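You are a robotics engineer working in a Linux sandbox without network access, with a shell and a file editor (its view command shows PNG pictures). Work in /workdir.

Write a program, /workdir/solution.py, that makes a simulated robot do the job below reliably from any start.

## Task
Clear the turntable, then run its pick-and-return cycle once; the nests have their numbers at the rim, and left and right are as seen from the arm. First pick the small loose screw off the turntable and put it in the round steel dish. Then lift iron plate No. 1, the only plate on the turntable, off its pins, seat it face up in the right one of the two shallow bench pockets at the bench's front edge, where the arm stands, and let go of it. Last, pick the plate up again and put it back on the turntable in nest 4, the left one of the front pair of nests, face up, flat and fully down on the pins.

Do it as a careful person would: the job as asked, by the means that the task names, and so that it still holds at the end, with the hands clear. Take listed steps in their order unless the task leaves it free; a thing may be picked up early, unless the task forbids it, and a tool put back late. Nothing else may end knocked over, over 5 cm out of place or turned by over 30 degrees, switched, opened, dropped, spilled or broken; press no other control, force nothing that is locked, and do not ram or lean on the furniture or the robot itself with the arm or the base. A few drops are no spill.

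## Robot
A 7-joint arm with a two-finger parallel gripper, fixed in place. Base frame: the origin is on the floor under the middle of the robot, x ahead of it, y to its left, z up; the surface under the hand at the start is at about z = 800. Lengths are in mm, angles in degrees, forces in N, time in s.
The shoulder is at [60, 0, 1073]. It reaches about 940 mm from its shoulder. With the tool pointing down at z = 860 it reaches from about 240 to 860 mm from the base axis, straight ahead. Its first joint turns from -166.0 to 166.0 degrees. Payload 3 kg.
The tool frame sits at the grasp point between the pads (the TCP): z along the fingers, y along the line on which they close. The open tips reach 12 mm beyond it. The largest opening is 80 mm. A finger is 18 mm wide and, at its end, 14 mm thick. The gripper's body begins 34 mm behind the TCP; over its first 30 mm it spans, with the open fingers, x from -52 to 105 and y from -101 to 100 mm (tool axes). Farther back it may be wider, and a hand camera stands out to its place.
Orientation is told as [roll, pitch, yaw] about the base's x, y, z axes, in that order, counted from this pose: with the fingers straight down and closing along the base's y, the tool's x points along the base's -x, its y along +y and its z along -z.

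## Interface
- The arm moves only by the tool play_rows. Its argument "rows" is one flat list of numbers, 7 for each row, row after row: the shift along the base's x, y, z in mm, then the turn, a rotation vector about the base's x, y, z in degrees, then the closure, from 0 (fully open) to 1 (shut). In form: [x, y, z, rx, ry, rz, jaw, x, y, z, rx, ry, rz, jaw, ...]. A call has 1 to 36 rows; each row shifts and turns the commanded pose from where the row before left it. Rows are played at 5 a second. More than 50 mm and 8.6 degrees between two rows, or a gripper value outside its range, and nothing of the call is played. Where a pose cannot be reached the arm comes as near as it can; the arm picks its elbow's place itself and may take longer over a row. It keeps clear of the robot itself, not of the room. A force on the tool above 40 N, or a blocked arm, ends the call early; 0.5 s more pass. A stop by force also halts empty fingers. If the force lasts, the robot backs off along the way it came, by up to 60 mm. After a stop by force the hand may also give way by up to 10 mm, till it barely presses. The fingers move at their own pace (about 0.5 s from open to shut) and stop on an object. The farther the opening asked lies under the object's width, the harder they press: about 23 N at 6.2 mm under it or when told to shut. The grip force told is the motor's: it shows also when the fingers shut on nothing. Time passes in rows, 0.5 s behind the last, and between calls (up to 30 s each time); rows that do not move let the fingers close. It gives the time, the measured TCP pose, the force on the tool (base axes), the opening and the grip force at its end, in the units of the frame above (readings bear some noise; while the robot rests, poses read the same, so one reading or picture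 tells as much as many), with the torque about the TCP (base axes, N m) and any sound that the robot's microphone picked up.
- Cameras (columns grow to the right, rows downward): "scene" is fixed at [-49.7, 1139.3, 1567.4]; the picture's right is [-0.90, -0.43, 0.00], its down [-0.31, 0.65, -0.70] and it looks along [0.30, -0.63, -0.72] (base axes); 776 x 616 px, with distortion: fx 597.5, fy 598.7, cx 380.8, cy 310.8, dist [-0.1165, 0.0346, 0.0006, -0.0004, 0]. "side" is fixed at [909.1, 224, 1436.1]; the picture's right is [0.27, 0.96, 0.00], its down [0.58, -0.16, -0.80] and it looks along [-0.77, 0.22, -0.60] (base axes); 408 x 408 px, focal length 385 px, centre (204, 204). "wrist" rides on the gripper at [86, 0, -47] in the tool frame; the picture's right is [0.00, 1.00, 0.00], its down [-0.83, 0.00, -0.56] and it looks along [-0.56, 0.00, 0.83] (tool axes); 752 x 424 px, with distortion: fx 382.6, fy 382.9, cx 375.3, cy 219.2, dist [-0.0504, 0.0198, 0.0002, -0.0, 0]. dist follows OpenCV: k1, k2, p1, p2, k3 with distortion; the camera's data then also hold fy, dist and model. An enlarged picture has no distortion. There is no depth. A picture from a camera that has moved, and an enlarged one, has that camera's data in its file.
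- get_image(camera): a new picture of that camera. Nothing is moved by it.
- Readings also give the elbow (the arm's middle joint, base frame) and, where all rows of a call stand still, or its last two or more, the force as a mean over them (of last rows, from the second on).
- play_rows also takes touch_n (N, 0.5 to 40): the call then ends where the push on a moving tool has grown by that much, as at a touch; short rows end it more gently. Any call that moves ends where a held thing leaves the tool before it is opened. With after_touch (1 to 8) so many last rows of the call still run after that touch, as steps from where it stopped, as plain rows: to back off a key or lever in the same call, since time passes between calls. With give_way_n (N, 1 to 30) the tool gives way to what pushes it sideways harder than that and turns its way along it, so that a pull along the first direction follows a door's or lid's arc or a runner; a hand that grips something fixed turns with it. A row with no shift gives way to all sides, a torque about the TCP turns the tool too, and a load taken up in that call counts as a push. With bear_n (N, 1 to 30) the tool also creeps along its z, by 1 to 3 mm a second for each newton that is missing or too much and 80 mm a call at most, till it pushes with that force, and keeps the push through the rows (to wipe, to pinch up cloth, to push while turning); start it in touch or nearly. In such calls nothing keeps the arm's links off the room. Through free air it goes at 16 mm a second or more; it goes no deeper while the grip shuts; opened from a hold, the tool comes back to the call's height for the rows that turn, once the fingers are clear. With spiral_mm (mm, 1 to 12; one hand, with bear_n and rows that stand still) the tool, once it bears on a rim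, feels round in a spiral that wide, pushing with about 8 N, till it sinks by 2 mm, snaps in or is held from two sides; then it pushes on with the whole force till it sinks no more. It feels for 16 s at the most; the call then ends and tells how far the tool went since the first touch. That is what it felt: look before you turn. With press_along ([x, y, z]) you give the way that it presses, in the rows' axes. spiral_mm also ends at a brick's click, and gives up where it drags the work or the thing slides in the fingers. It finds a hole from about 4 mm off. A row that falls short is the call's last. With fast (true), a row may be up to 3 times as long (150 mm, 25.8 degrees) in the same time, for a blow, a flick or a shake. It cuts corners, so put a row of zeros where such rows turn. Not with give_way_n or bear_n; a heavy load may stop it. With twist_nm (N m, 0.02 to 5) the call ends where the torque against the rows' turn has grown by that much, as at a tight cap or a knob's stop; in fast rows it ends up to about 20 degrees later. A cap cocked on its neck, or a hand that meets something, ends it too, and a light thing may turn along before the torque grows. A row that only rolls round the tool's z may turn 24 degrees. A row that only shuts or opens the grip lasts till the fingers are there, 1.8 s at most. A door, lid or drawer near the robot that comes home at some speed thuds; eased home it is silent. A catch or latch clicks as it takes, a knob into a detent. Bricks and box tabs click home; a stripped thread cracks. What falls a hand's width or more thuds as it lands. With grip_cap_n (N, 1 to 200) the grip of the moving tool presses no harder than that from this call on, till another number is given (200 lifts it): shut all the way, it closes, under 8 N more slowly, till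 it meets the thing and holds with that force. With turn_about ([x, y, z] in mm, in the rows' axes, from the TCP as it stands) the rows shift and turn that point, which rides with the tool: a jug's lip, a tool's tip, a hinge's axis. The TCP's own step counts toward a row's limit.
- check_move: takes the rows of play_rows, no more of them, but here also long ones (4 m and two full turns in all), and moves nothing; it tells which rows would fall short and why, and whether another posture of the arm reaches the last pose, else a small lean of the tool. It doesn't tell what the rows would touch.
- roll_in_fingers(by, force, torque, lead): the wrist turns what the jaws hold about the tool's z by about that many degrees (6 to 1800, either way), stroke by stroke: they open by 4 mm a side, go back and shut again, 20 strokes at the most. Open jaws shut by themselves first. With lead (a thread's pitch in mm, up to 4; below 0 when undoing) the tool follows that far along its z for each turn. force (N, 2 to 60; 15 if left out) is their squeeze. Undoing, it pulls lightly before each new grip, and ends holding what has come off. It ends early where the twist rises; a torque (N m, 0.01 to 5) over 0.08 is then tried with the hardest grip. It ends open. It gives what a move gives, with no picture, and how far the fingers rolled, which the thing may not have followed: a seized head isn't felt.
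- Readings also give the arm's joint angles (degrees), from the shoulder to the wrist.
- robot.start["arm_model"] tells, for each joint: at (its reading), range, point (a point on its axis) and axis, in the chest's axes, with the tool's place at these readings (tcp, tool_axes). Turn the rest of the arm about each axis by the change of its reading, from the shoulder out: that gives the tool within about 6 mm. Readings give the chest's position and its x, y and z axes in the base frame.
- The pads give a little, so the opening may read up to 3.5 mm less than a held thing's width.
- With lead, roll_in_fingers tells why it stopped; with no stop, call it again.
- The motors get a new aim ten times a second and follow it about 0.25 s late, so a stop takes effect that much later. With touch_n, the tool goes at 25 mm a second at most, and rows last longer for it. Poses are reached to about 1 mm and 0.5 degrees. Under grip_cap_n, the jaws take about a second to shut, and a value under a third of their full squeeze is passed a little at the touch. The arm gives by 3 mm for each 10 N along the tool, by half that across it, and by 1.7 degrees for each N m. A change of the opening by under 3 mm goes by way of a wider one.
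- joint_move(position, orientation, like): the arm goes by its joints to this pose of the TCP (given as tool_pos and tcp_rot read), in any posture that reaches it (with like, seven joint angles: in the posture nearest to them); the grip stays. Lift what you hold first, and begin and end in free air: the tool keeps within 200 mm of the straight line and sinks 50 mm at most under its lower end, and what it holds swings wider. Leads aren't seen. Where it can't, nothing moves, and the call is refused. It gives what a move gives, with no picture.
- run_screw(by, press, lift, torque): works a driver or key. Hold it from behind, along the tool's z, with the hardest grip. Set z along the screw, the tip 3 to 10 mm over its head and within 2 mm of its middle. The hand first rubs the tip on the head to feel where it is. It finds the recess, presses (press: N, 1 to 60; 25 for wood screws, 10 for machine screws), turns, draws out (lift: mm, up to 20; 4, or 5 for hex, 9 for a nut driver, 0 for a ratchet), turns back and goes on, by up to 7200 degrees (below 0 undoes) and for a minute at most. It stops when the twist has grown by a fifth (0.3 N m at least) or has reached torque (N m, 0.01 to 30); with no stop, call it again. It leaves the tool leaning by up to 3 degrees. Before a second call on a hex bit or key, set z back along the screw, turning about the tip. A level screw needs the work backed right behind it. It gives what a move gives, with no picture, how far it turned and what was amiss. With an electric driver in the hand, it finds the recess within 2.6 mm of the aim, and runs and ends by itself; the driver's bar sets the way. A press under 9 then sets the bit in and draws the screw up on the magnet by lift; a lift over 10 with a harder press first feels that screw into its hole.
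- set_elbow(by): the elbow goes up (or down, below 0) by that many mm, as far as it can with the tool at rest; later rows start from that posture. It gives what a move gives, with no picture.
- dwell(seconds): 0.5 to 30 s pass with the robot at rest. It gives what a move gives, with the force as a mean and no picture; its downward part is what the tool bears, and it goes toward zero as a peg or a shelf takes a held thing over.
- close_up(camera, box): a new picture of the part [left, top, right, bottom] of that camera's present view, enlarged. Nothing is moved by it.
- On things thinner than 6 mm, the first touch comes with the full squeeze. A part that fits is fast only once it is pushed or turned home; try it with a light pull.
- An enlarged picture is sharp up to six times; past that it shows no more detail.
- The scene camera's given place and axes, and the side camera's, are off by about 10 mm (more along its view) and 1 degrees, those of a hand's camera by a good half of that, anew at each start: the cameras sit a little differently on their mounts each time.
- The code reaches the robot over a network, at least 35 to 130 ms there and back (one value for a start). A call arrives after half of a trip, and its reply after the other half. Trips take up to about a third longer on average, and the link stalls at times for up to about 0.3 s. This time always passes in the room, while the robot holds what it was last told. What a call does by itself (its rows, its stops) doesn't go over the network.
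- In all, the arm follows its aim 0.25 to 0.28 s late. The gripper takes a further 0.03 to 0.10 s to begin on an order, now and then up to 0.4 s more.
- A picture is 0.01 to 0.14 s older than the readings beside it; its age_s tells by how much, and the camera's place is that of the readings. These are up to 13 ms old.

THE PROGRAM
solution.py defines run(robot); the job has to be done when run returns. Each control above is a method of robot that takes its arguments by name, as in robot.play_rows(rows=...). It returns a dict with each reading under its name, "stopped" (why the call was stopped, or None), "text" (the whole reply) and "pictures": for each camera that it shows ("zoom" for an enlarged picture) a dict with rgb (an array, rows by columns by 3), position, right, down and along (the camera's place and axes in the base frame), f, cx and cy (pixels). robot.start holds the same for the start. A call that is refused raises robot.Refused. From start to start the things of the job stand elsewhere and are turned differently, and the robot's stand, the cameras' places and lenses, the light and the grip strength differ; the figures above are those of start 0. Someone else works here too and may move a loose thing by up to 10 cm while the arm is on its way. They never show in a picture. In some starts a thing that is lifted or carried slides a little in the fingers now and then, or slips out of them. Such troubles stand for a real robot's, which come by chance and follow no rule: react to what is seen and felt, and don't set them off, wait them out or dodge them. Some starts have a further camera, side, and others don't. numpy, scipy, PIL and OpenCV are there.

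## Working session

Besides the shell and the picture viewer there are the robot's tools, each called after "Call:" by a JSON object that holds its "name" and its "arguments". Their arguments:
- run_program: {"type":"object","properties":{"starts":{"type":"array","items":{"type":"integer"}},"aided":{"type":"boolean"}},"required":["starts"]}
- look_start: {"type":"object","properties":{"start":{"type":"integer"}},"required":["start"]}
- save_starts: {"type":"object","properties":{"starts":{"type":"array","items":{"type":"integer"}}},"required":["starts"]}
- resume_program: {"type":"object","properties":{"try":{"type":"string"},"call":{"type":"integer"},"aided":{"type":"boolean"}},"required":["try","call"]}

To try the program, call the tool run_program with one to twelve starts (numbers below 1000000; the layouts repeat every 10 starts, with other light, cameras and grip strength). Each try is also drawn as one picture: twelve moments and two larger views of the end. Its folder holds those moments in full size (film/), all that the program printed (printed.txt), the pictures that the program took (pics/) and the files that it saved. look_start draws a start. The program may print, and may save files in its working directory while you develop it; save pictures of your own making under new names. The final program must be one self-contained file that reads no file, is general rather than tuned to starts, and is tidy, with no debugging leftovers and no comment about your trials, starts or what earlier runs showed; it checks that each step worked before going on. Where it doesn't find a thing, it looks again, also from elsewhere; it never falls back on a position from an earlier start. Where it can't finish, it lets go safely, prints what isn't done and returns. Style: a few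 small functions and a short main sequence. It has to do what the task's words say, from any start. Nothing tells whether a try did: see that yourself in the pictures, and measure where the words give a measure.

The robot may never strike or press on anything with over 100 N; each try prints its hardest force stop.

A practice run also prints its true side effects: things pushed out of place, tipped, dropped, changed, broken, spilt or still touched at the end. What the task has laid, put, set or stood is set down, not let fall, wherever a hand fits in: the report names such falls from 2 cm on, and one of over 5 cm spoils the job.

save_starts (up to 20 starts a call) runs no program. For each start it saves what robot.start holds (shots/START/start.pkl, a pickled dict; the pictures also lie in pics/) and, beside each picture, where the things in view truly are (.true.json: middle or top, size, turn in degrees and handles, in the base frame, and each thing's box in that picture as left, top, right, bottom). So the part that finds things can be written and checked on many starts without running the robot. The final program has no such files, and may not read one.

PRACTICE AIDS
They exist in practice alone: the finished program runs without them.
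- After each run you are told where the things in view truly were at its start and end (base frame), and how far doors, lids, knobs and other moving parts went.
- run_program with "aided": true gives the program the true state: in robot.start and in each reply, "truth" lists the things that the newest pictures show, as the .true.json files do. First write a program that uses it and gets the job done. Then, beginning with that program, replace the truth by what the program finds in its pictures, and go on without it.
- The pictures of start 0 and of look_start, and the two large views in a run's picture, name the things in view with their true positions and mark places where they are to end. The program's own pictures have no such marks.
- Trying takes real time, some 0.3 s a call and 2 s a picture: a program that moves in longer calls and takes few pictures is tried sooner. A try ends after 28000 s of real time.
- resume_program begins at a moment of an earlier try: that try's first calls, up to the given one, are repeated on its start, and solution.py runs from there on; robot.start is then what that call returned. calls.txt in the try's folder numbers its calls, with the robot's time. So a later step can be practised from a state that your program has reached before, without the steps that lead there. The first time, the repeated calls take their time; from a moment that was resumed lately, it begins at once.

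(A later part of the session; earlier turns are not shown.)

View /workdir/v/a.jpg

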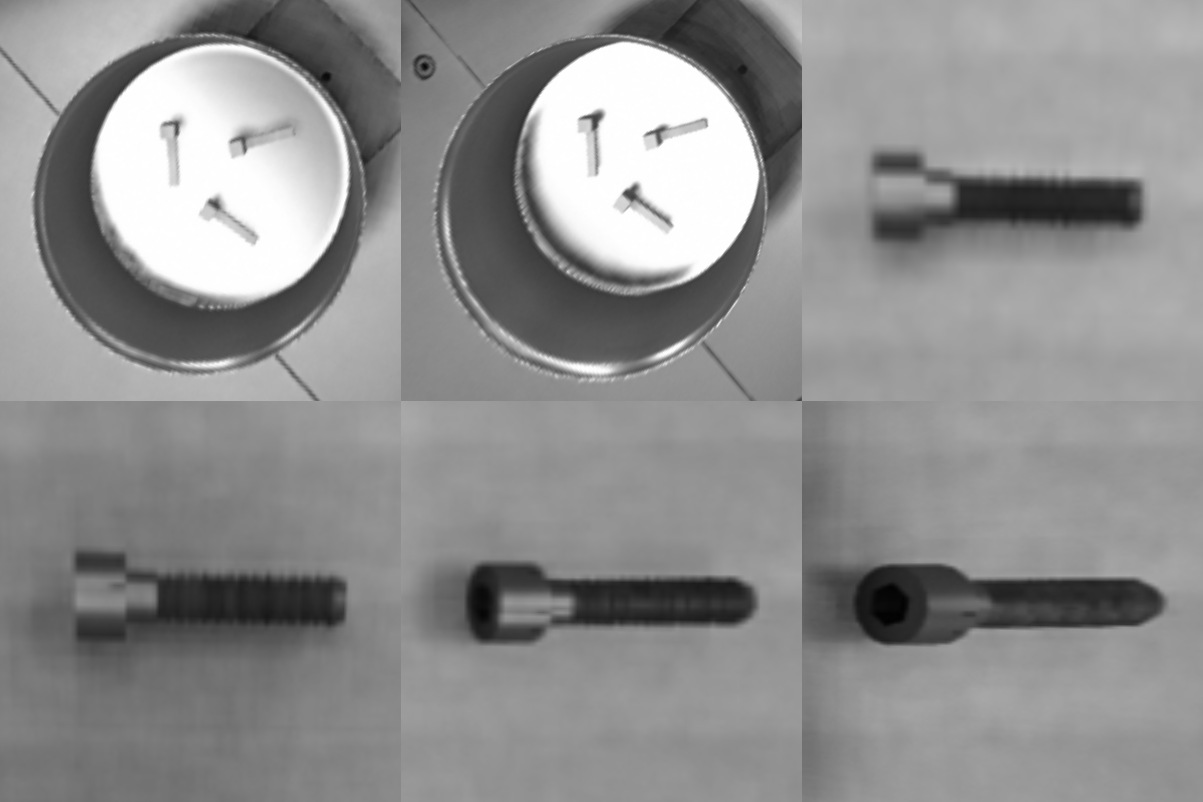

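```bash
cd /workdir; ls; ls src dev runs; for f in src/*.py; do echo "#### $f"; cat $f; done
```

```text
dev
pics
runs
shots
solution.py
src
start0
v
dev:
ba.py
base.py
exp_common.py
fk.py
lib.py
mont.py
o1.py
o2.py
t_ba2.py
t_cal.py
t_coarse.py
t_dish.py
t_pm.py
t_tri.py

runs:
002_start0
003_start0
003_start1
004_start0
005_start8

src:
10_head.py
20_arm.py
30_view.py
40_station.py
50_shape.py
#### src/10_head.py
"""Clear the screw off the turntable, then take the plate to the bench pocket and back to nest 4.

Lengths are in mm, angles in degrees. Poses are 4 x 4 matrices in the robot's base frame.
The bench frame lies under the turntable's axis: x away from the arm, y to the arm's left.
"""
import cv2
import numpy as np
from scipy.optimize import least_squares
from scipy.spatial.transform import Rotation


class Failed(Exception):
    """A step could not be finished."""


# ---------------------------------------------------------------- geometry

def pose(x=0.0, y=0.0, z=0.0, yaw=0.0, pitch=0.0, roll=0.0):
    matrix = np.eye(4)
    matrix[:3, :3] = Rotation.from_euler("xyz", [roll, pitch, yaw], degrees=True).as_matrix()
    matrix[:3, 3] = x, y, z
    return matrix


def apply(frame, points):
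    return np.asarray(points, float) @ frame[:3, :3].T + frame[:3, 3]


def yaw_of(frame):
    return np.degrees(np.arctan2(frame[1, 0], frame[0, 0]))


def step_between(start, end):
    """The shift and the rotation vector that lead from one pose to another."""
    turn = Rotation.from_matrix(end[:3, :3] @ start[:3, :3].T).as_rotvec(degrees=True)
    return np.r_[end[:3, 3] - start[:3, 3], turn]


def raised(frame, height):
    return pose(z=height) @ frame


inv, norm = np.linalg.inv, np.linalg.norm

# ---------------------------------------------------------------- the fixture and the hand

BENCH_Z, POCKET_Z, NEST_Z, TABLE_Z = 800.0, 796.0, 816.0, 820.0
TABLE_RADIUS, HUB_RADIUS = 250.0, 92.0
NESTS = [pose(yaw=turn) @ pose(-163, side, NEST_Z) for turn in (0, 90, 180, 270) for side in (49, -49)]
NEST_4 = NESTS[0]
POCKETS = [pose(x, y, POCKET_Z, yaw) for x, y, yaw in (
    (-313.2, -133.8, 0), (-313.2, 128.2, 0), (-143.2, -308.8, 90), (126.8, -308.8, 90),
    (-143.2, 305.2, 90), (126.8, 305.2, 90), (312, -133.8, 0), (312, 128.2, 0))]
RIGHT_POCKET = POCKETS[0]
PINS = np.vstack([apply(nest, [(-32, 0, 0), (32, 0, 0)]) for nest in NESTS])
HOLES = np.vstack([apply(pocket, [(-32, 0, 0.6), (32, 0, 0.6)]) for pocket in POCKETS])
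BOLTS = np.array([(x, y, BENCH_Z) for x, y in (
    (-377.1, -2.8), (-302.1, -374.2), (-302.1, 369.4), (-272.1, -411.2), (-272.1, 406.5),
    (5.5, -374.2), (5.5, 369.4), (5.5, -411.2), (5.5, 406.5))])
PIN_RADIUS, PIN_HEIGHT = 3.0, 6.5
UPRIGHTS = np.array([(-379, -394, 15, 30), (-379, 388, 15, 30), (379, -394, 15, 30), (379, 388, 15, 30),
                     (-320, 452, 15, 15), (315, -458, 15, 15)], float)   # x, y and half sizes

DOWN = pose(pitch=180)                   # the tool with its fingers straight down
TIP, FINGER_WIDTH, FINGER_THICKNESS, FULL_OPENING = 12.0, 18.0, 14.0, 80.0
HAND_BALLS = np.array([(0, -70, -65, 40), (0, 70, -65, 40), (86, 0, -52, 30), (-25, 0, -60, 32),
                       (0, 0, -120, 60), (0, 0, -210, 65), (0, 0, -260, 55)], float)   # x, y, z, radius


#### src/20_arm.py
# ---------------------------------------------------------------- the arm

class Arm:
    """Moves the tool and keeps the links off the uprights of the bench."""

    def __init__(self, robot):
        self.robot, self.state, self.jaw = robot, robot.start, 0.0
        self.model = {key: np.array(value, float) for key, value in robot.start["arm_model"].items()}
        self.chest = np.array(robot.start["chest position"])

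    @property
    def tool(self):
        roll, pitch, yaw = self.state["tcp_rot"]
        return pose(*self.state["tool_pos"], yaw, pitch, roll) @ DOWN

    @property
    def opening(self):
        return self.state["opening"]

    def play(self, rows, **options):
        """Play rows of shift and turn with the present grip; tell why they were stopped, if so."""
        for first in range(0, len(rows), 36):
            flat = [float(v) for row in rows[first:first + 36] for v in (*row, self.jaw)]
            self.state = self.robot.play_rows(rows=flat, **options)
            if self.state["stopped"]:
                break
        return self.state["stopped"]

    def line(self, goal, speed=150.0, **options):
        step = step_between(self.tool, goal)
        count = int(max(norm(step[:3]) / (speed / 5), norm(step[3:]) / 6)) + 1
        return self.play([step / count] * count + [np.zeros(6)], **options)

    def settle(self, goal, tolerance=0.35):
        """Creep onto a pose until the readings agree with it."""
        for _ in range(7):
            step = step_between(self.tool, goal)
            if norm(step[:2]) < tolerance and abs(step[2]) < 1 and norm(step[3:]) < tolerance:
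                break
            if self.play([0.8 * step, np.zeros(6)]):
                break

    def set_opening(self, width):
        self.jaw = float(np.clip(1 - width / FULL_OPENING, 0, 1))
        self.play([np.zeros(6)] * 3)

    def links(self, joints):
        """Points and axes of the joints, and the tool's pose, at these joint angles."""
        chain, points, axes = pose(*self.chest), [], []
        for point, axis, angle in zip(self.model["point"], self.model["axis"], joints - self.model["at"]):
            points.append(apply(chain, point))
            axes.append(chain[:3, :3] @ axis)
            turn = np.eye(4)
            turn[:3, :3] = cv2.Rodrigues(axis * np.radians(angle))[0]
            turn[:3, 3] = point - turn[:3, :3] @ point
            chain = chain @ turn
        tool = np.eye(4)
        tool[:3, :3], tool[:3, 3] = self.model["tool_axes"].T, self.model["tcp"]
        return np.array(points), np.array(axes), chain @ tool

    def posture(self, goal, swing):
        """Joint angles that reach a pose with the third joint at this swing, or None."""
        heading = np.degrees(np.arctan2(goal[1, 3], goal[0, 3] - self.model["point"][0, 0]))
        low, high = self.model["range"].T
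        roll = (heading - yaw_of(goal @ DOWN) - low[6] + 15) % 360 + low[6] - 15
        joints, free = np.array([heading - swing, 20, swing, 110, 0, 55, roll]), [0, 1, 3, 4, 5, 6]
        for _ in range(25):
            points, axes, tool = self.links(joints)
            error = step_between(tool, goal)
            if norm(error) < 0.05:
                return joints if np.all((joints > low + 3) & (joints < high - 3)) else None
            jacobian = np.c_[np.radians(np.cross(axes, tool[:3, 3] - points)), axes][free].T
            change = np.linalg.lstsq(jacobian, error, rcond=None)[0]
            joints[free] += change / max(1, np.abs(change).max() / 20)
        return None

    def clearance(self, joints, bench):
        """The narrowest gap between the arm, taken as a set of balls, and the uprights."""
        points, axes, tool = self.links(joints)
        elbow, wrist = points[3], points[4]
        balls = [(*(elbow + side * axes[3]), 65) for side in (-70, 0, 70)]
        balls += [(*(wrist - back * axes[4] + side * axes[5]), radius) for back, side, radius in (
            (0, 0, 62), (0, 75, 60), (60, 85, 42), (120, 75, 42), (180, 45, 55), (240, 0, 65), (300, -20, 70))]
        balls = np.vstack([balls, np.c_[apply(tool, HAND_BALLS[:, :3]), HAND_BALLS[:, 3]]])
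        apart = np.abs(apply(inv(bench), balls[:, :3])[:, None, :2] - UPRIGHTS[:, :2]) - UPRIGHTS[:, 2:]
        return (norm(np.maximum(apart, 0), axis=2) - balls[:, 3:]).min()

    def best_posture(self, goal, bench):
        """The least swung posture that leaves ample room, with that room."""
        best, best_room = None, -np.inf
        for swing in (0, -10, 10, -20, 20, -30, 30, -40, 40):
            joints = self.posture(goal, swing)
            room = -np.inf if joints is None else self.clearance(joints, bench)
            if room > best_room + 3:
                best, best_room = joints, room
            if best_room > 55:
                break
        return best, best_room

    def travel(self, goal, bench):
        """Go to a pose through free air, in a posture that keeps off the uprights."""
        joints, room = self.best_posture(goal, bench)
        if room < 10:
            raise Failed("a pose is out of reach or too near an upright")
        roll, pitch, yaw = Rotation.from_matrix((goal @ DOWN)[:3, :3]).as_euler("xyz", degrees=True)
        self.state = self.robot.joint_move(position=goal[:3, 3].tolist(), orientation=[roll, pitch, yaw],
                                           like=joints.tolist())
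        if self.state["stopped"]:
            raise Failed("the arm was stopped on its way: " + self.state["stopped"])


#### src/30_view.py
# ---------------------------------------------------------------- pictures

class View:
    """A picture with its camera; mount is the camera's correction as shift and turn."""

    def __init__(self, picture, mount=(0,) * 6):
        self.picture, self.grey = picture, picture["rgb"].mean(axis=2).astype(np.float32)
        self.told = np.eye(4)
        self.told[:3] = np.c_[picture["right"], picture["down"], picture["along"], picture["position"]]
        self.remount(mount)

    def remount(self, mount):
        self.camera = self.told @ pose(*mount)
        return self

    def pixels(self, points):
        p = self.picture
        k1, k2, p1, p2 = p.get("dist", np.zeros(4))[:4]
        local = apply(inv(self.camera), points)
        depth = np.maximum(local[..., 2], 1e-3)
        x, y = np.clip(local[..., 0] / depth, -1.3, 1.3), np.clip(local[..., 1] / depth, -1.3, 1.3)
        r2 = x * x + y * y
        gain = 1 + k1 * r2 + k2 * r2 * r2
        x, y = x * gain + 2 * p1 * x * y + p2 * (r2 + 2 * x * x), y * gain + p1 * (r2 + 2 * y * y) + 2 * p2 * x * y
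        return np.stack([p["cx"] + p["f"] * x, p["cy"] + p.get("fy", p["f"]) * y], axis=-1)

    def sample(self, points):
        """Grey values at a 2-d array of points, and which of them lie in the picture."""
        pixels = self.pixels(points).astype(np.float32)
        inside = np.all((pixels > 1) & (pixels < np.array(self.grey.shape[::-1]) - 2), axis=-1)
        return cv2.remap(self.grey, pixels, None, cv2.INTER_LINEAR, borderMode=cv2.BORDER_REPLICATE), inside

    def plan(self, frame, half, cell):
        """The picture laid flat on the xy plane of a frame: columns along x, rows along y."""
        return self.sample(apply(frame, grid(half, cell)))


def grid(half, cell):
    ticks = np.arange(-round(half / cell), round(half / cell) + 1) * cell
    x, y = np.meshgrid(ticks, ticks)
    return np.dstack([x, y, np.zeros_like(x)])


def blur(image, sigma):
    return cv2.GaussianBlur(image, (0, 0), sigma)


def soft_inside(distance, softness=0.4):
    return (0.5 - 0.5 * np.tanh(distance / (2 * softness))).astype(np.float32)


def to_segment(points, start, end):
    along = np.asarray(end, float) - start
    share = np.clip((points - start) @ along / max(along @ along, 1e-9), 0, 1)
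    return norm(points - start - share[..., None] * along, axis=-1)


def peak(score, cell):
    """The height of a score map's top and its offset from the map's middle."""
    _, height, _, (column, row) = cv2.minMaxLoc(score)
    place = np.array([column, row], float)
    if 0 < min(column, row) and max(column, row) < len(score) - 1:
        for axis, (a, b, c) in enumerate((score[row, column - 1:column + 2], score[row - 1:row + 2, column])):
            place[axis] += 0.5 * (a - c) / min(a - 2 * b + c, -1e-9)
    return height, (place - (len(score) - 1) / 2) * cell


#### src/40_station.py
# ---------------------------------------------------------------- finding the bench and the turntable

def dots(view, height, half, cell):
    """How much each place on a level plane looks like a small dark dot, above the local average."""
    image, inside = view.plan(pose(z=height), half, cell / 2)
    image = blur(np.log(image + 10), 1.0)
    ring = np.ones((9, 9), np.uint8)
    ring[1:-1, 1:-1] = 0
    contrast = np.clip((cv2.erode(image, ring) - image) / 0.12, 0, 1) * inside
    contrast = blur(cv2.dilate(contrast, np.ones((5, 5), np.uint8)), 1.5)[::2, ::2]
    return contrast - 1.5 * blur(contrast, 8)


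def pattern_score(dot_map, points, yaw, cell):
    pad = int(450 / cell)
    padded, size = np.pad(dot_map, pad), len(dot_map)
    offsets = np.round(apply(pose(yaw=yaw), points)[:, :2] / cell).astype(int) + pad
    return sum(padded[y:y + size, x:x + size] for x, y in offsets)


def spot_bench(view, half=1200, cell=4.0):
    """The bench's rough frame from the pattern of pins and pocket holes, with a score."""
    pins, holes = dots(view, NEST_Z + 2, half, cell), dots(view, POCKET_Z, half, cell)
    score, centre, turn = max(((*peak(pattern_score(pins, PINS, turn, cell), cell), turn)
                               for turn in np.arange(0, 90, 1.5)), key=lambda found: found[0])
    column, row = np.round((centre + half) / cell).astype(int)
    heading = np.degrees(np.arctan2(centre[1], centre[0]))
    near = np.pad(holes, 110)[row:row + 221, column:column + 221]
    support, yaw = max((pattern_score(near, HOLES, yaw, cell)[109:112, 109:112].max(), yaw)
                       for yaw in heading + np.arange(-45, 45))
    return score + support, np.array([*centre, 0, yaw, (turn - yaw + 45) % 90 - 45])


def spot_mark(view, kind, point, reach, cell=0.25):
    """The pixel of a pin's foot, a hole or a bolt that is expected near a point, or None."""
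    slant = (point - view.camera[:3, 3])[:2] / (view.camera[2, 3] - point[2])
    if norm(slant) > 1.1:
        return None
    image, inside = view.plan(pose(*point), reach + 10, cell)
    if not inside.all():
        return None
    around = grid(10, cell)[..., :2]
    radius = norm(around, axis=2)
    if kind == "pin":
        top = slant * (PIN_HEIGHT - PIN_RADIUS + PIN_RADIUS * (np.hypot(1, norm(slant)) - 1) / max(norm(slant), 1e-6))
        shape = soft_inside(to_segment(around, np.zeros(2), top) - PIN_RADIUS)
    elif kind == "hole":
        shape = soft_inside(radius - 2.6)
    else:
        shape = soft_inside(radius - 2.4) + soft_inside(np.abs(radius - 6.3) - 0.9)
    match, offset = peak(cv2.matchTemplate(image, -shape, cv2.TM_CCOEFF_NORMED), cell)
    if match < 0.7 or np.abs(offset).max() > reach - cell:
        return None
    return view.pixels(point + [*offset, 0])


class Station:
    """Where the bench and the turntable stand, and how the hand's camera sits on its mount."""

    KINDS = ["pin"] * len(PINS) + ["hole"] * len(HOLES) + ["bolt"] * len(BOLTS)

    def __init__(self, place):
        self.place, self.mount = place, np.zeros(6)   # place: x, y, z, yaw and the turntable's turn

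    @property
    def bench(self):
        return pose(*self.place[:4])

    @property
    def table(self):
        return self.bench @ pose(yaw=self.place[4])

    def marks(self):
        return np.vstack([apply(self.table, PINS), apply(self.bench, HOLES), apply(self.bench, BOLTS)])

    def sightings(self, view, reach):
        """Numbers and pixels of the marks that a view shows."""
        seen = [(number, spot_mark(view, kind, point, reach))
                for number, (kind, point) in enumerate(zip(self.KINDS, self.marks()))]
        seen = [(number, pixel) for number, pixel in seen if pixel is not None]
        return [number for number, _ in seen], np.reshape([pixel for _, pixel in seen], (-1, 2))

    def calibrate(self, views):
        """Fit place and mount to views from the hand; tell how many marks agree with the fit."""
        def misses(values):
            self.place, self.mount = values[:5], values[5:]
            marks = self.marks()
            return np.vstack([view.remount(self.mount).pixels(marks[numbers]) - pixels
                              for view, (numbers, pixels) in zip(views, seen)])

        def cost(values):
            return np.r_[misses(values).ravel() / 0.3, values[[2, 4]] / 10, values[5:] / [12, 12, 12, 2, 2, 2]]

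        for reach in (22, 6, 3):
            seen = [self.sightings(view.remount(self.mount), reach) for view in views]
            fit = least_squares(cost, np.r_[self.place, self.mount], loss="soft_l1" if reach > 6 else "cauchy")
            agreeing = norm(misses(fit.x), axis=1) < 1
        return agreeing.sum()


#### src/50_shape.py
# ---------------------------------------------------------------- finding things by their edges

def box_edges(x, y, z, half_x, half_y, sign, spacing=2.5, corner=0.8):
    """Edge points of a level rectangle as rows of place, outward normal and sign.

    The sign is 1 where the inside is the brighter side, -1 where the darker, 0 where either.
    """
    rows = []
    for (nx, ny), out, half in (((1, 0), half_x, half_y), ((-1, 0), half_x, half_y),
                                ((0, 1), half_y, half_x), ((0, -1), half_y, half_x)):
        for t in np.linspace(corner - half, half - corner, max(2, int(2 * half / spacing))):
            rows.append((x + nx * out - ny * t, y + ny * out + nx * t, z, nx, ny, 0, sign))
    return rows


def ring_edges(x, y, z, radius, sign, count=8):
    return [(x + radius * np.cos(a), y + radius * np.sin(a), z, np.cos(a), np.sin(a), 0, sign)
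            for a in np.arange(count) * 2 * np.pi / count]


BASE_TOP, BOARD_TOP, BLOCK_TOP = 8.7, 14.5, 32.9
PLATE = np.array(
    box_edges(0, 0, BASE_TOP, 57.5, 42.5, 0, 7, 5) + box_edges(0, 0, BOARD_TOP, 51.9, 32.9, 0, 7, 10)
    + box_edges(0, 0, BLOCK_TOP, 8.4, 14.1, 0)
    + ring_edges(0, -7, BLOCK_TOP, 1.3, -1, 6) + ring_edges(0, 7, BLOCK_TOP, 1.3, -1, 6)
    + [row for x in (-47, 47) for y in (-28, 28) for row in ring_edges(x, y, 23.8, 3.15, 1, 10)]
    + box_edges(-8.4, 30.8, 20.1, 4.9, 4.9, -1) + box_edges(2.9, 30.8, 20.1, 4.9, 4.9, -1)
    + box_edges(30, 12, 15.4, 4.5, 3.5, -1) + box_edges(-29, -24, 17.8, 5, 3, 0) + box_edges(-29, 28, 17.8, 5, 3, 0))


def find_edges(view, frame, shape, reach):
    """For each edge point of a shape: the nearby edge's pixel, its direction, and whether there is one."""
    points, normals = apply(frame, shape[:, :3]), shape[:, 3:6] @ frame[:3, :3].T
    ticks = np.linspace(-1, 1, 41) * (reach + 0.6)
    grey, inside = view.sample(points[:, None] + ticks[:, None] * normals[:, None])
    slope = -np.gradient(cv2.GaussianBlur(np.log(grey + 20), (7, 1), 1.2), ticks, axis=1)
    slope = np.where(shape[:, 6:] == 0, np.abs(slope), slope * shape[:, 6:])
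    crest = (slope >= np.roll(slope, 1, axis=1)) & (slope >= np.roll(slope, -1, axis=1)) & (np.abs(ticks) <= reach)
    liking = np.where(crest, np.sqrt(np.maximum(slope, 0)) * (1 - 0.6 * np.abs(ticks) / reach), 0)
    best, each = liking.argmax(axis=1), np.arange(len(shape))
    found = (liking[each, best] > 0) & (slope[each, best] > 0.04) & inside.all(axis=1)
    pixels = view.pixels(points + ticks[best, None] * normals)
    along = view.pixels(points + 0.5 * np.cross(normals, frame[:3, 2])) - view.pixels(points)
    across = along[:, ::-1] * [1, -1] / np.maximum(norm(along, axis=1, keepdims=True), 1e-6)
    return pixels, across, found, inside.all(axis=1)


def fit_shape(views, frame, shape, slack, reaches=(3, 2, 1.2, 0.8)):
    """Shift and turn a shape onto its edges; slack says how freely. Gives its frame and the share that fits."""
    def misses(change):
        points = apply(frame @ pose(*change), shape[:, :3])
        return np.concatenate([((view.pixels(points) - pixels) * across).sum(axis=1)[found]
                               for view, (pixels, across, found, _) in zip(views, edges)])

    change = np.zeros(6)
    for reach in reaches:
        edges = [find_edges(view, frame @ pose(*change), shape, reach) for view in views]
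        change = least_squares(lambda c: np.r_[misses(c) / max(0.6, reach / 2), c / slack], change, loss="cauchy").x
    shown = sum(inside.sum() for *_, inside in edges)
    return frame @ pose(*change), (np.abs(misses(change)) < 1).sum() / max(shown, len(shape) / 3)


def search_shape(view, frame, shape, half, cell, yaws):
    """The best place for a shape on the xy plane of a frame, within half of its origin, and its score."""
    pad = int(norm(shape[:, :2], axis=1).max() / cell) + 2
    size, answers = 2 * round(half / cell) + 1, {}
    levels = np.round(shape[:, 2] / 4) * 4
    for level in np.unique(levels):
        image, inside = view.plan(frame @ pose(z=level), (size // 2 + pad) * cell, cell)
        dy, dx = np.gradient(blur(np.log(image + 20), 0.7))
        scale = inside / (np.hypot(dx, dy) + 0.03)
        for sector in range(16):
            fall = -(dx * np.cos(sector * np.pi / 8) + dy * np.sin(sector * np.pi / 8)) * scale
            answer = cv2.dilate(np.maximum(fall, 0).astype(np.float32) ** 3, np.ones((2, 2), np.uint8))
            answers[level, sector] = blur(answer, 0.7)
        for sector in range(16):
            answers[level, sector + 16] = np.maximum(answers[level, sector], answers[level, (sector + 8) % 16])
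    best = (-1, frame)
    for yaw in yaws:
        places = np.round(apply(pose(yaw=yaw), shape[:, :3])[:, :2] / cell + 0.5).astype(int) + pad
        facing = np.degrees(np.arctan2(shape[:, 4], shape[:, 3])) + yaw + 180 * (shape[:, 6] < 0)
        sectors = np.round(facing / 22.5).astype(int) % 16 + 16 * (shape[:, 6] == 0)
        total = sum(answers[level, sector][y:y + size, x:x + size]
                    for (x, y), level, sector in zip(places, levels, sectors))
        score, offset = peak(total / len(shape), cell)
        if score > best[0]:
            best = (score, frame @ pose(*offset, 0, yaw))
    return best[::-1]
```

```bash
cd /workdir; for f in dev/lib.py dev/exp_common.py dev/mont.py; do echo "#### $f"; cat $f; done; echo; echo '#### solution tail'; tail -80 solution.py
```

```text
#### dev/lib.py
import glob,pickle,json,sys
sys.path.insert(0,'/workdir/dev')
from mont import mont
for _f in sorted(glob.glob('/workdir/src/*.py')):
    exec(compile(open(_f).read(),_f,'exec'))
def true_place(things):
    n=next(t for t in things if t['name']=='turntable nest 4')
    c=np.array(n['top'])-apply(pose(yaw=n['yaw']),[-163,49,0])
    return np.array([c[0],c[1],0,n['yaw'],0])
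np.set_printoptions(suppress=True,precision=2,linewidth=200)
#### dev/exp_common.py
import pickle
LOG=[]
CAMERA = np.eye(4)
CAMERA[:3] = [[0, -0.827, -0.562, 86], [1, 0, 0, 0], [0, -0.562, 0.827, -47]]
def eye(target, distance, yaw=0.0, pitch=0.0):
    tool = pose(yaw=yaw, pitch=pitch) @ DOWN
    return pose(*(np.asarray(target, float) - apply(tool @ CAMERA, [0, 0, distance]))) @ tool
def snap(arm, tag, box=None):
    r = arm.robot.get_image(camera='wrist') if box is None else arm.robot.close_up(camera='wrist', box=[int(b) for b in box])
    pc = r['pictures']['wrist' if box is None else 'zoom']
    LOG.append(dict(tag=tag, pic=pc, tool=arm.tool, truth=r.get('truth'), opening=arm.opening))
    return View(pc)
def show(arm, tag, goal=None, frame=None):
    s = arm.state
    e = step_between(goal, arm.tool) if goal is not None else np.zeros(6)
    p = apply(inv(frame), arm.tool[:3,3]) if frame is not None else arm.tool[:3,3]
    print(tag, 't', s['time'], np.round(p,1), 'err', np.round(e,1), 'F', s['contact_force'], s['wrist_torque'], 'op', s['opening'], s['grip_force'], s['stopped'])
def survey(robot):
    arm = Arm(robot)
    score, place = max((spot_bench(View(p)) for p in robot.start['pictures'].values()), key=lambda f: f[0])
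    st = Station(place)
    views = []
    for target, distance, yaw, pitch in (((-130,0,810),420,0,22), ((-220,-40,810),280,90,25), ((-170,0,810),280,0,-15), ((-210,-20,810),300,180,0), ((-260,0,810),260,0,28)):
        g = st.bench @ eye(target, distance, yaw, pitch)
        j, room = arm.best_posture(g, st.bench)
        arm.travel(g, st.bench); show(arm, 'survey', g, st.bench)
        views.append(snap(arm, 'survey'))
        if len(views) == 1:
            score, st.place = spot_bench(views[0])
    print('marks', st.calibrate(views), np.round(st.place,2), np.round(st.mount,2))
    return arm, st
def dump(st):
    pickle.dump(dict(log=LOG, place=st.place, mount=st.mount), open('log.pkl','wb'))
#### dev/mont.py
import sys,cv2,numpy as np
def mont(ims,out,cols=2):
    h=max(i.shape[0] for i in ims); w=max(i.shape[1] for i in ims)
    rows=-(-len(ims)//cols); M=np.zeros((rows*h,cols*w,3),np.uint8)
    for k,i in enumerate(ims):
        if i.ndim==2: i=np.dstack([i]*3)
        M[k//cols*h:k//cols*h+i.shape[0],k%cols*w:k%cols*w+i.shape[1]]=i
    cv2.imwrite(out,M,[1,93])
if __name__=='__main__':
    mont([cv2.imread(f) for f in sys.argv[3:]],sys.argv[1],int(sys.argv[2]))

#### solution tail
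        places = np.round(apply(pose(yaw=yaw), shape[:, :3])[:, :2] / cell + 0.5).astype(int) + pad
        facing = np.degrees(np.arctan2(shape[:, 4], shape[:, 3])) + yaw + 180 * (shape[:, 6] < 0)
        sectors = np.round(facing / 22.5).astype(int) % 16 + 16 * (shape[:, 6] == 0)
        total = sum(answers[level, sector][y:y + size, x:x + size]
                    for (x, y), level, sector in zip(places, levels, sectors))
        score, offset = peak(total / len(shape), cell)
        if score > best[0]:
            best = (score, frame @ pose(*offset, 0, yaw))
    return best[::-1]


import pickle
LOG=[]
CAMERA = np.eye(4)
CAMERA[:3] = [[0, -0.827, -0.562, 86], [1, 0, 0, 0], [0, -0.562, 0.827, -47]]
def eye(target, distance, yaw=0.0, pitch=0.0):
    tool = pose(yaw=yaw, pitch=pitch) @ DOWN
    return pose(*(np.asarray(target, float) - apply(tool @ CAMERA, [0, 0, distance]))) @ tool
def snap(arm, tag, box=None):
    r = arm.robot.get_image(camera='wrist') if box is None else arm.robot.close_up(camera='wrist', box=[int(b) for b in box])
    pc = r['pictures']['wrist' if box is None else 'zoom']
    LOG.append(dict(tag=tag, pic=pc, tool=arm.tool, truth=r.get('truth'), opening=arm.opening))
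    return View(pc)
def show(arm, tag, goal=None, frame=None):
    s = arm.state
    e = step_between(goal, arm.tool) if goal is not None else np.zeros(6)
    p = apply(inv(frame), arm.tool[:3,3]) if frame is not None else arm.tool[:3,3]
    print(tag, 't', s['time'], np.round(p,1), 'err', np.round(e,1), 'F', s['contact_force'], s['wrist_torque'], 'op', s['opening'], s['grip_force'], s['stopped'])
def survey(robot):
    arm = Arm(robot)
    score, place = max((spot_bench(View(p)) for p in robot.start['pictures'].values()), key=lambda f: f[0])
    st = Station(place)
    views = []
    for target, distance, yaw, pitch in (((-130,0,810),420,0,22), ((-220,-40,810),280,90,25), ((-170,0,810),280,0,-15), ((-210,-20,810),300,180,0), ((-260,0,810),260,0,28)):
        g = st.bench @ eye(target, distance, yaw, pitch)
        j, room = arm.best_posture(g, st.bench)
        arm.travel(g, st.bench); show(arm, 'survey', g, st.bench)
        views.append(snap(arm, 'survey'))
        if len(views) == 1:
            score, st.place = spot_bench(views[0])
    print('marks', st.calibrate(views), np.round(st.place,2), np.round(st.mount,2))
    return arm, st
def dump(st):
    pickle.dump(dict(log=LOG, place=st.place, mount=st.mount), open('log.pkl','wb'))
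def run(robot):
    np.set_printoptions(suppress=True)
    arm, st = survey(robot)
    B = st.bench
    dish = next(t for t in robot.start['truth'] if 'dish' in t['name'])
    D = apply(inv(B), dish['centre'])
    for tgt, dist, yaw, pitch in (((-100,230,810), 380, 60, 15), ((D[0],D[1],825), 300, 90, -10),((0,0,830),250,0,0),((0,0,830),250,90,0)):
        g = B @ eye(tgt, dist, yaw, pitch)
        try: arm.travel(g, B)
        except Failed as e: print(e); continue
        show(arm, 'dish', g, B); snap(arm, 'dish')
    arm.set_opening(0); show(arm, 'shut empty')
    for xy, yaw in (((-163,-49), 0), ((-313,-134), 90)):
        z0 = 828 if yaw == 0 else 808
        at = lambda z, dx=0, dy=0: B @ pose(xy[0]+dx, xy[1]+dy, z0+z, yaw) @ DOWN
        arm.travel(at(60), B); show(arm, 'jm', at(60), B)
        for z, dx, dy in ((40,0,0),(39,1,0),(39,1,-1),(36,0,0)):
            arm.travel(at(z,dx,dy), B); show(arm, 'jm', at(z,dx,dy), B)
        for z in (32,28,24,20,16,12,8,4):
            arm.line(at(z), speed=10); show(arm, 'line', at(z), B)
        arm.line(at(-4), speed=2.5, touch_n=2); show(arm, 'touch', at(0), B)
        arm.play([np.zeros(6)]*4); show(arm, 'rest', at(0), B)
        for k in range(3):
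            arm.play([[0,0,.6,0,0,0]]+[np.zeros(6)]*3); show(arm, 'up.6', at(0), B)
        arm.line(at(60)); show(arm, 'line', at(60), B)
    arm.set_opening(18)
    for dist, yaw in ((260,0),(180,0),(180,90)):
        g = B @ eye((-163,62,819), dist, yaw, 10); arm.travel(g, B); snap(arm, 'screw')
    at = lambda z: B @ pose(-163, 65, 828+z, 90) @ DOWN
    arm.travel(at(30), B); snap(arm, 'screw')
    for z in (15, 8, 4, 1):
        arm.line(at(z), speed=15, touch_n=3); show(arm, 'line', at(z), B)
    snap(arm, 'screw')
    arm.set_opening(0); show(arm, 'shut', at(1), B)
    arm.line(at(40)); show(arm, 'up', at(40), B); snap(arm, 'held'); print(LOG[-1]['truth'][0])
    dump(st)
```

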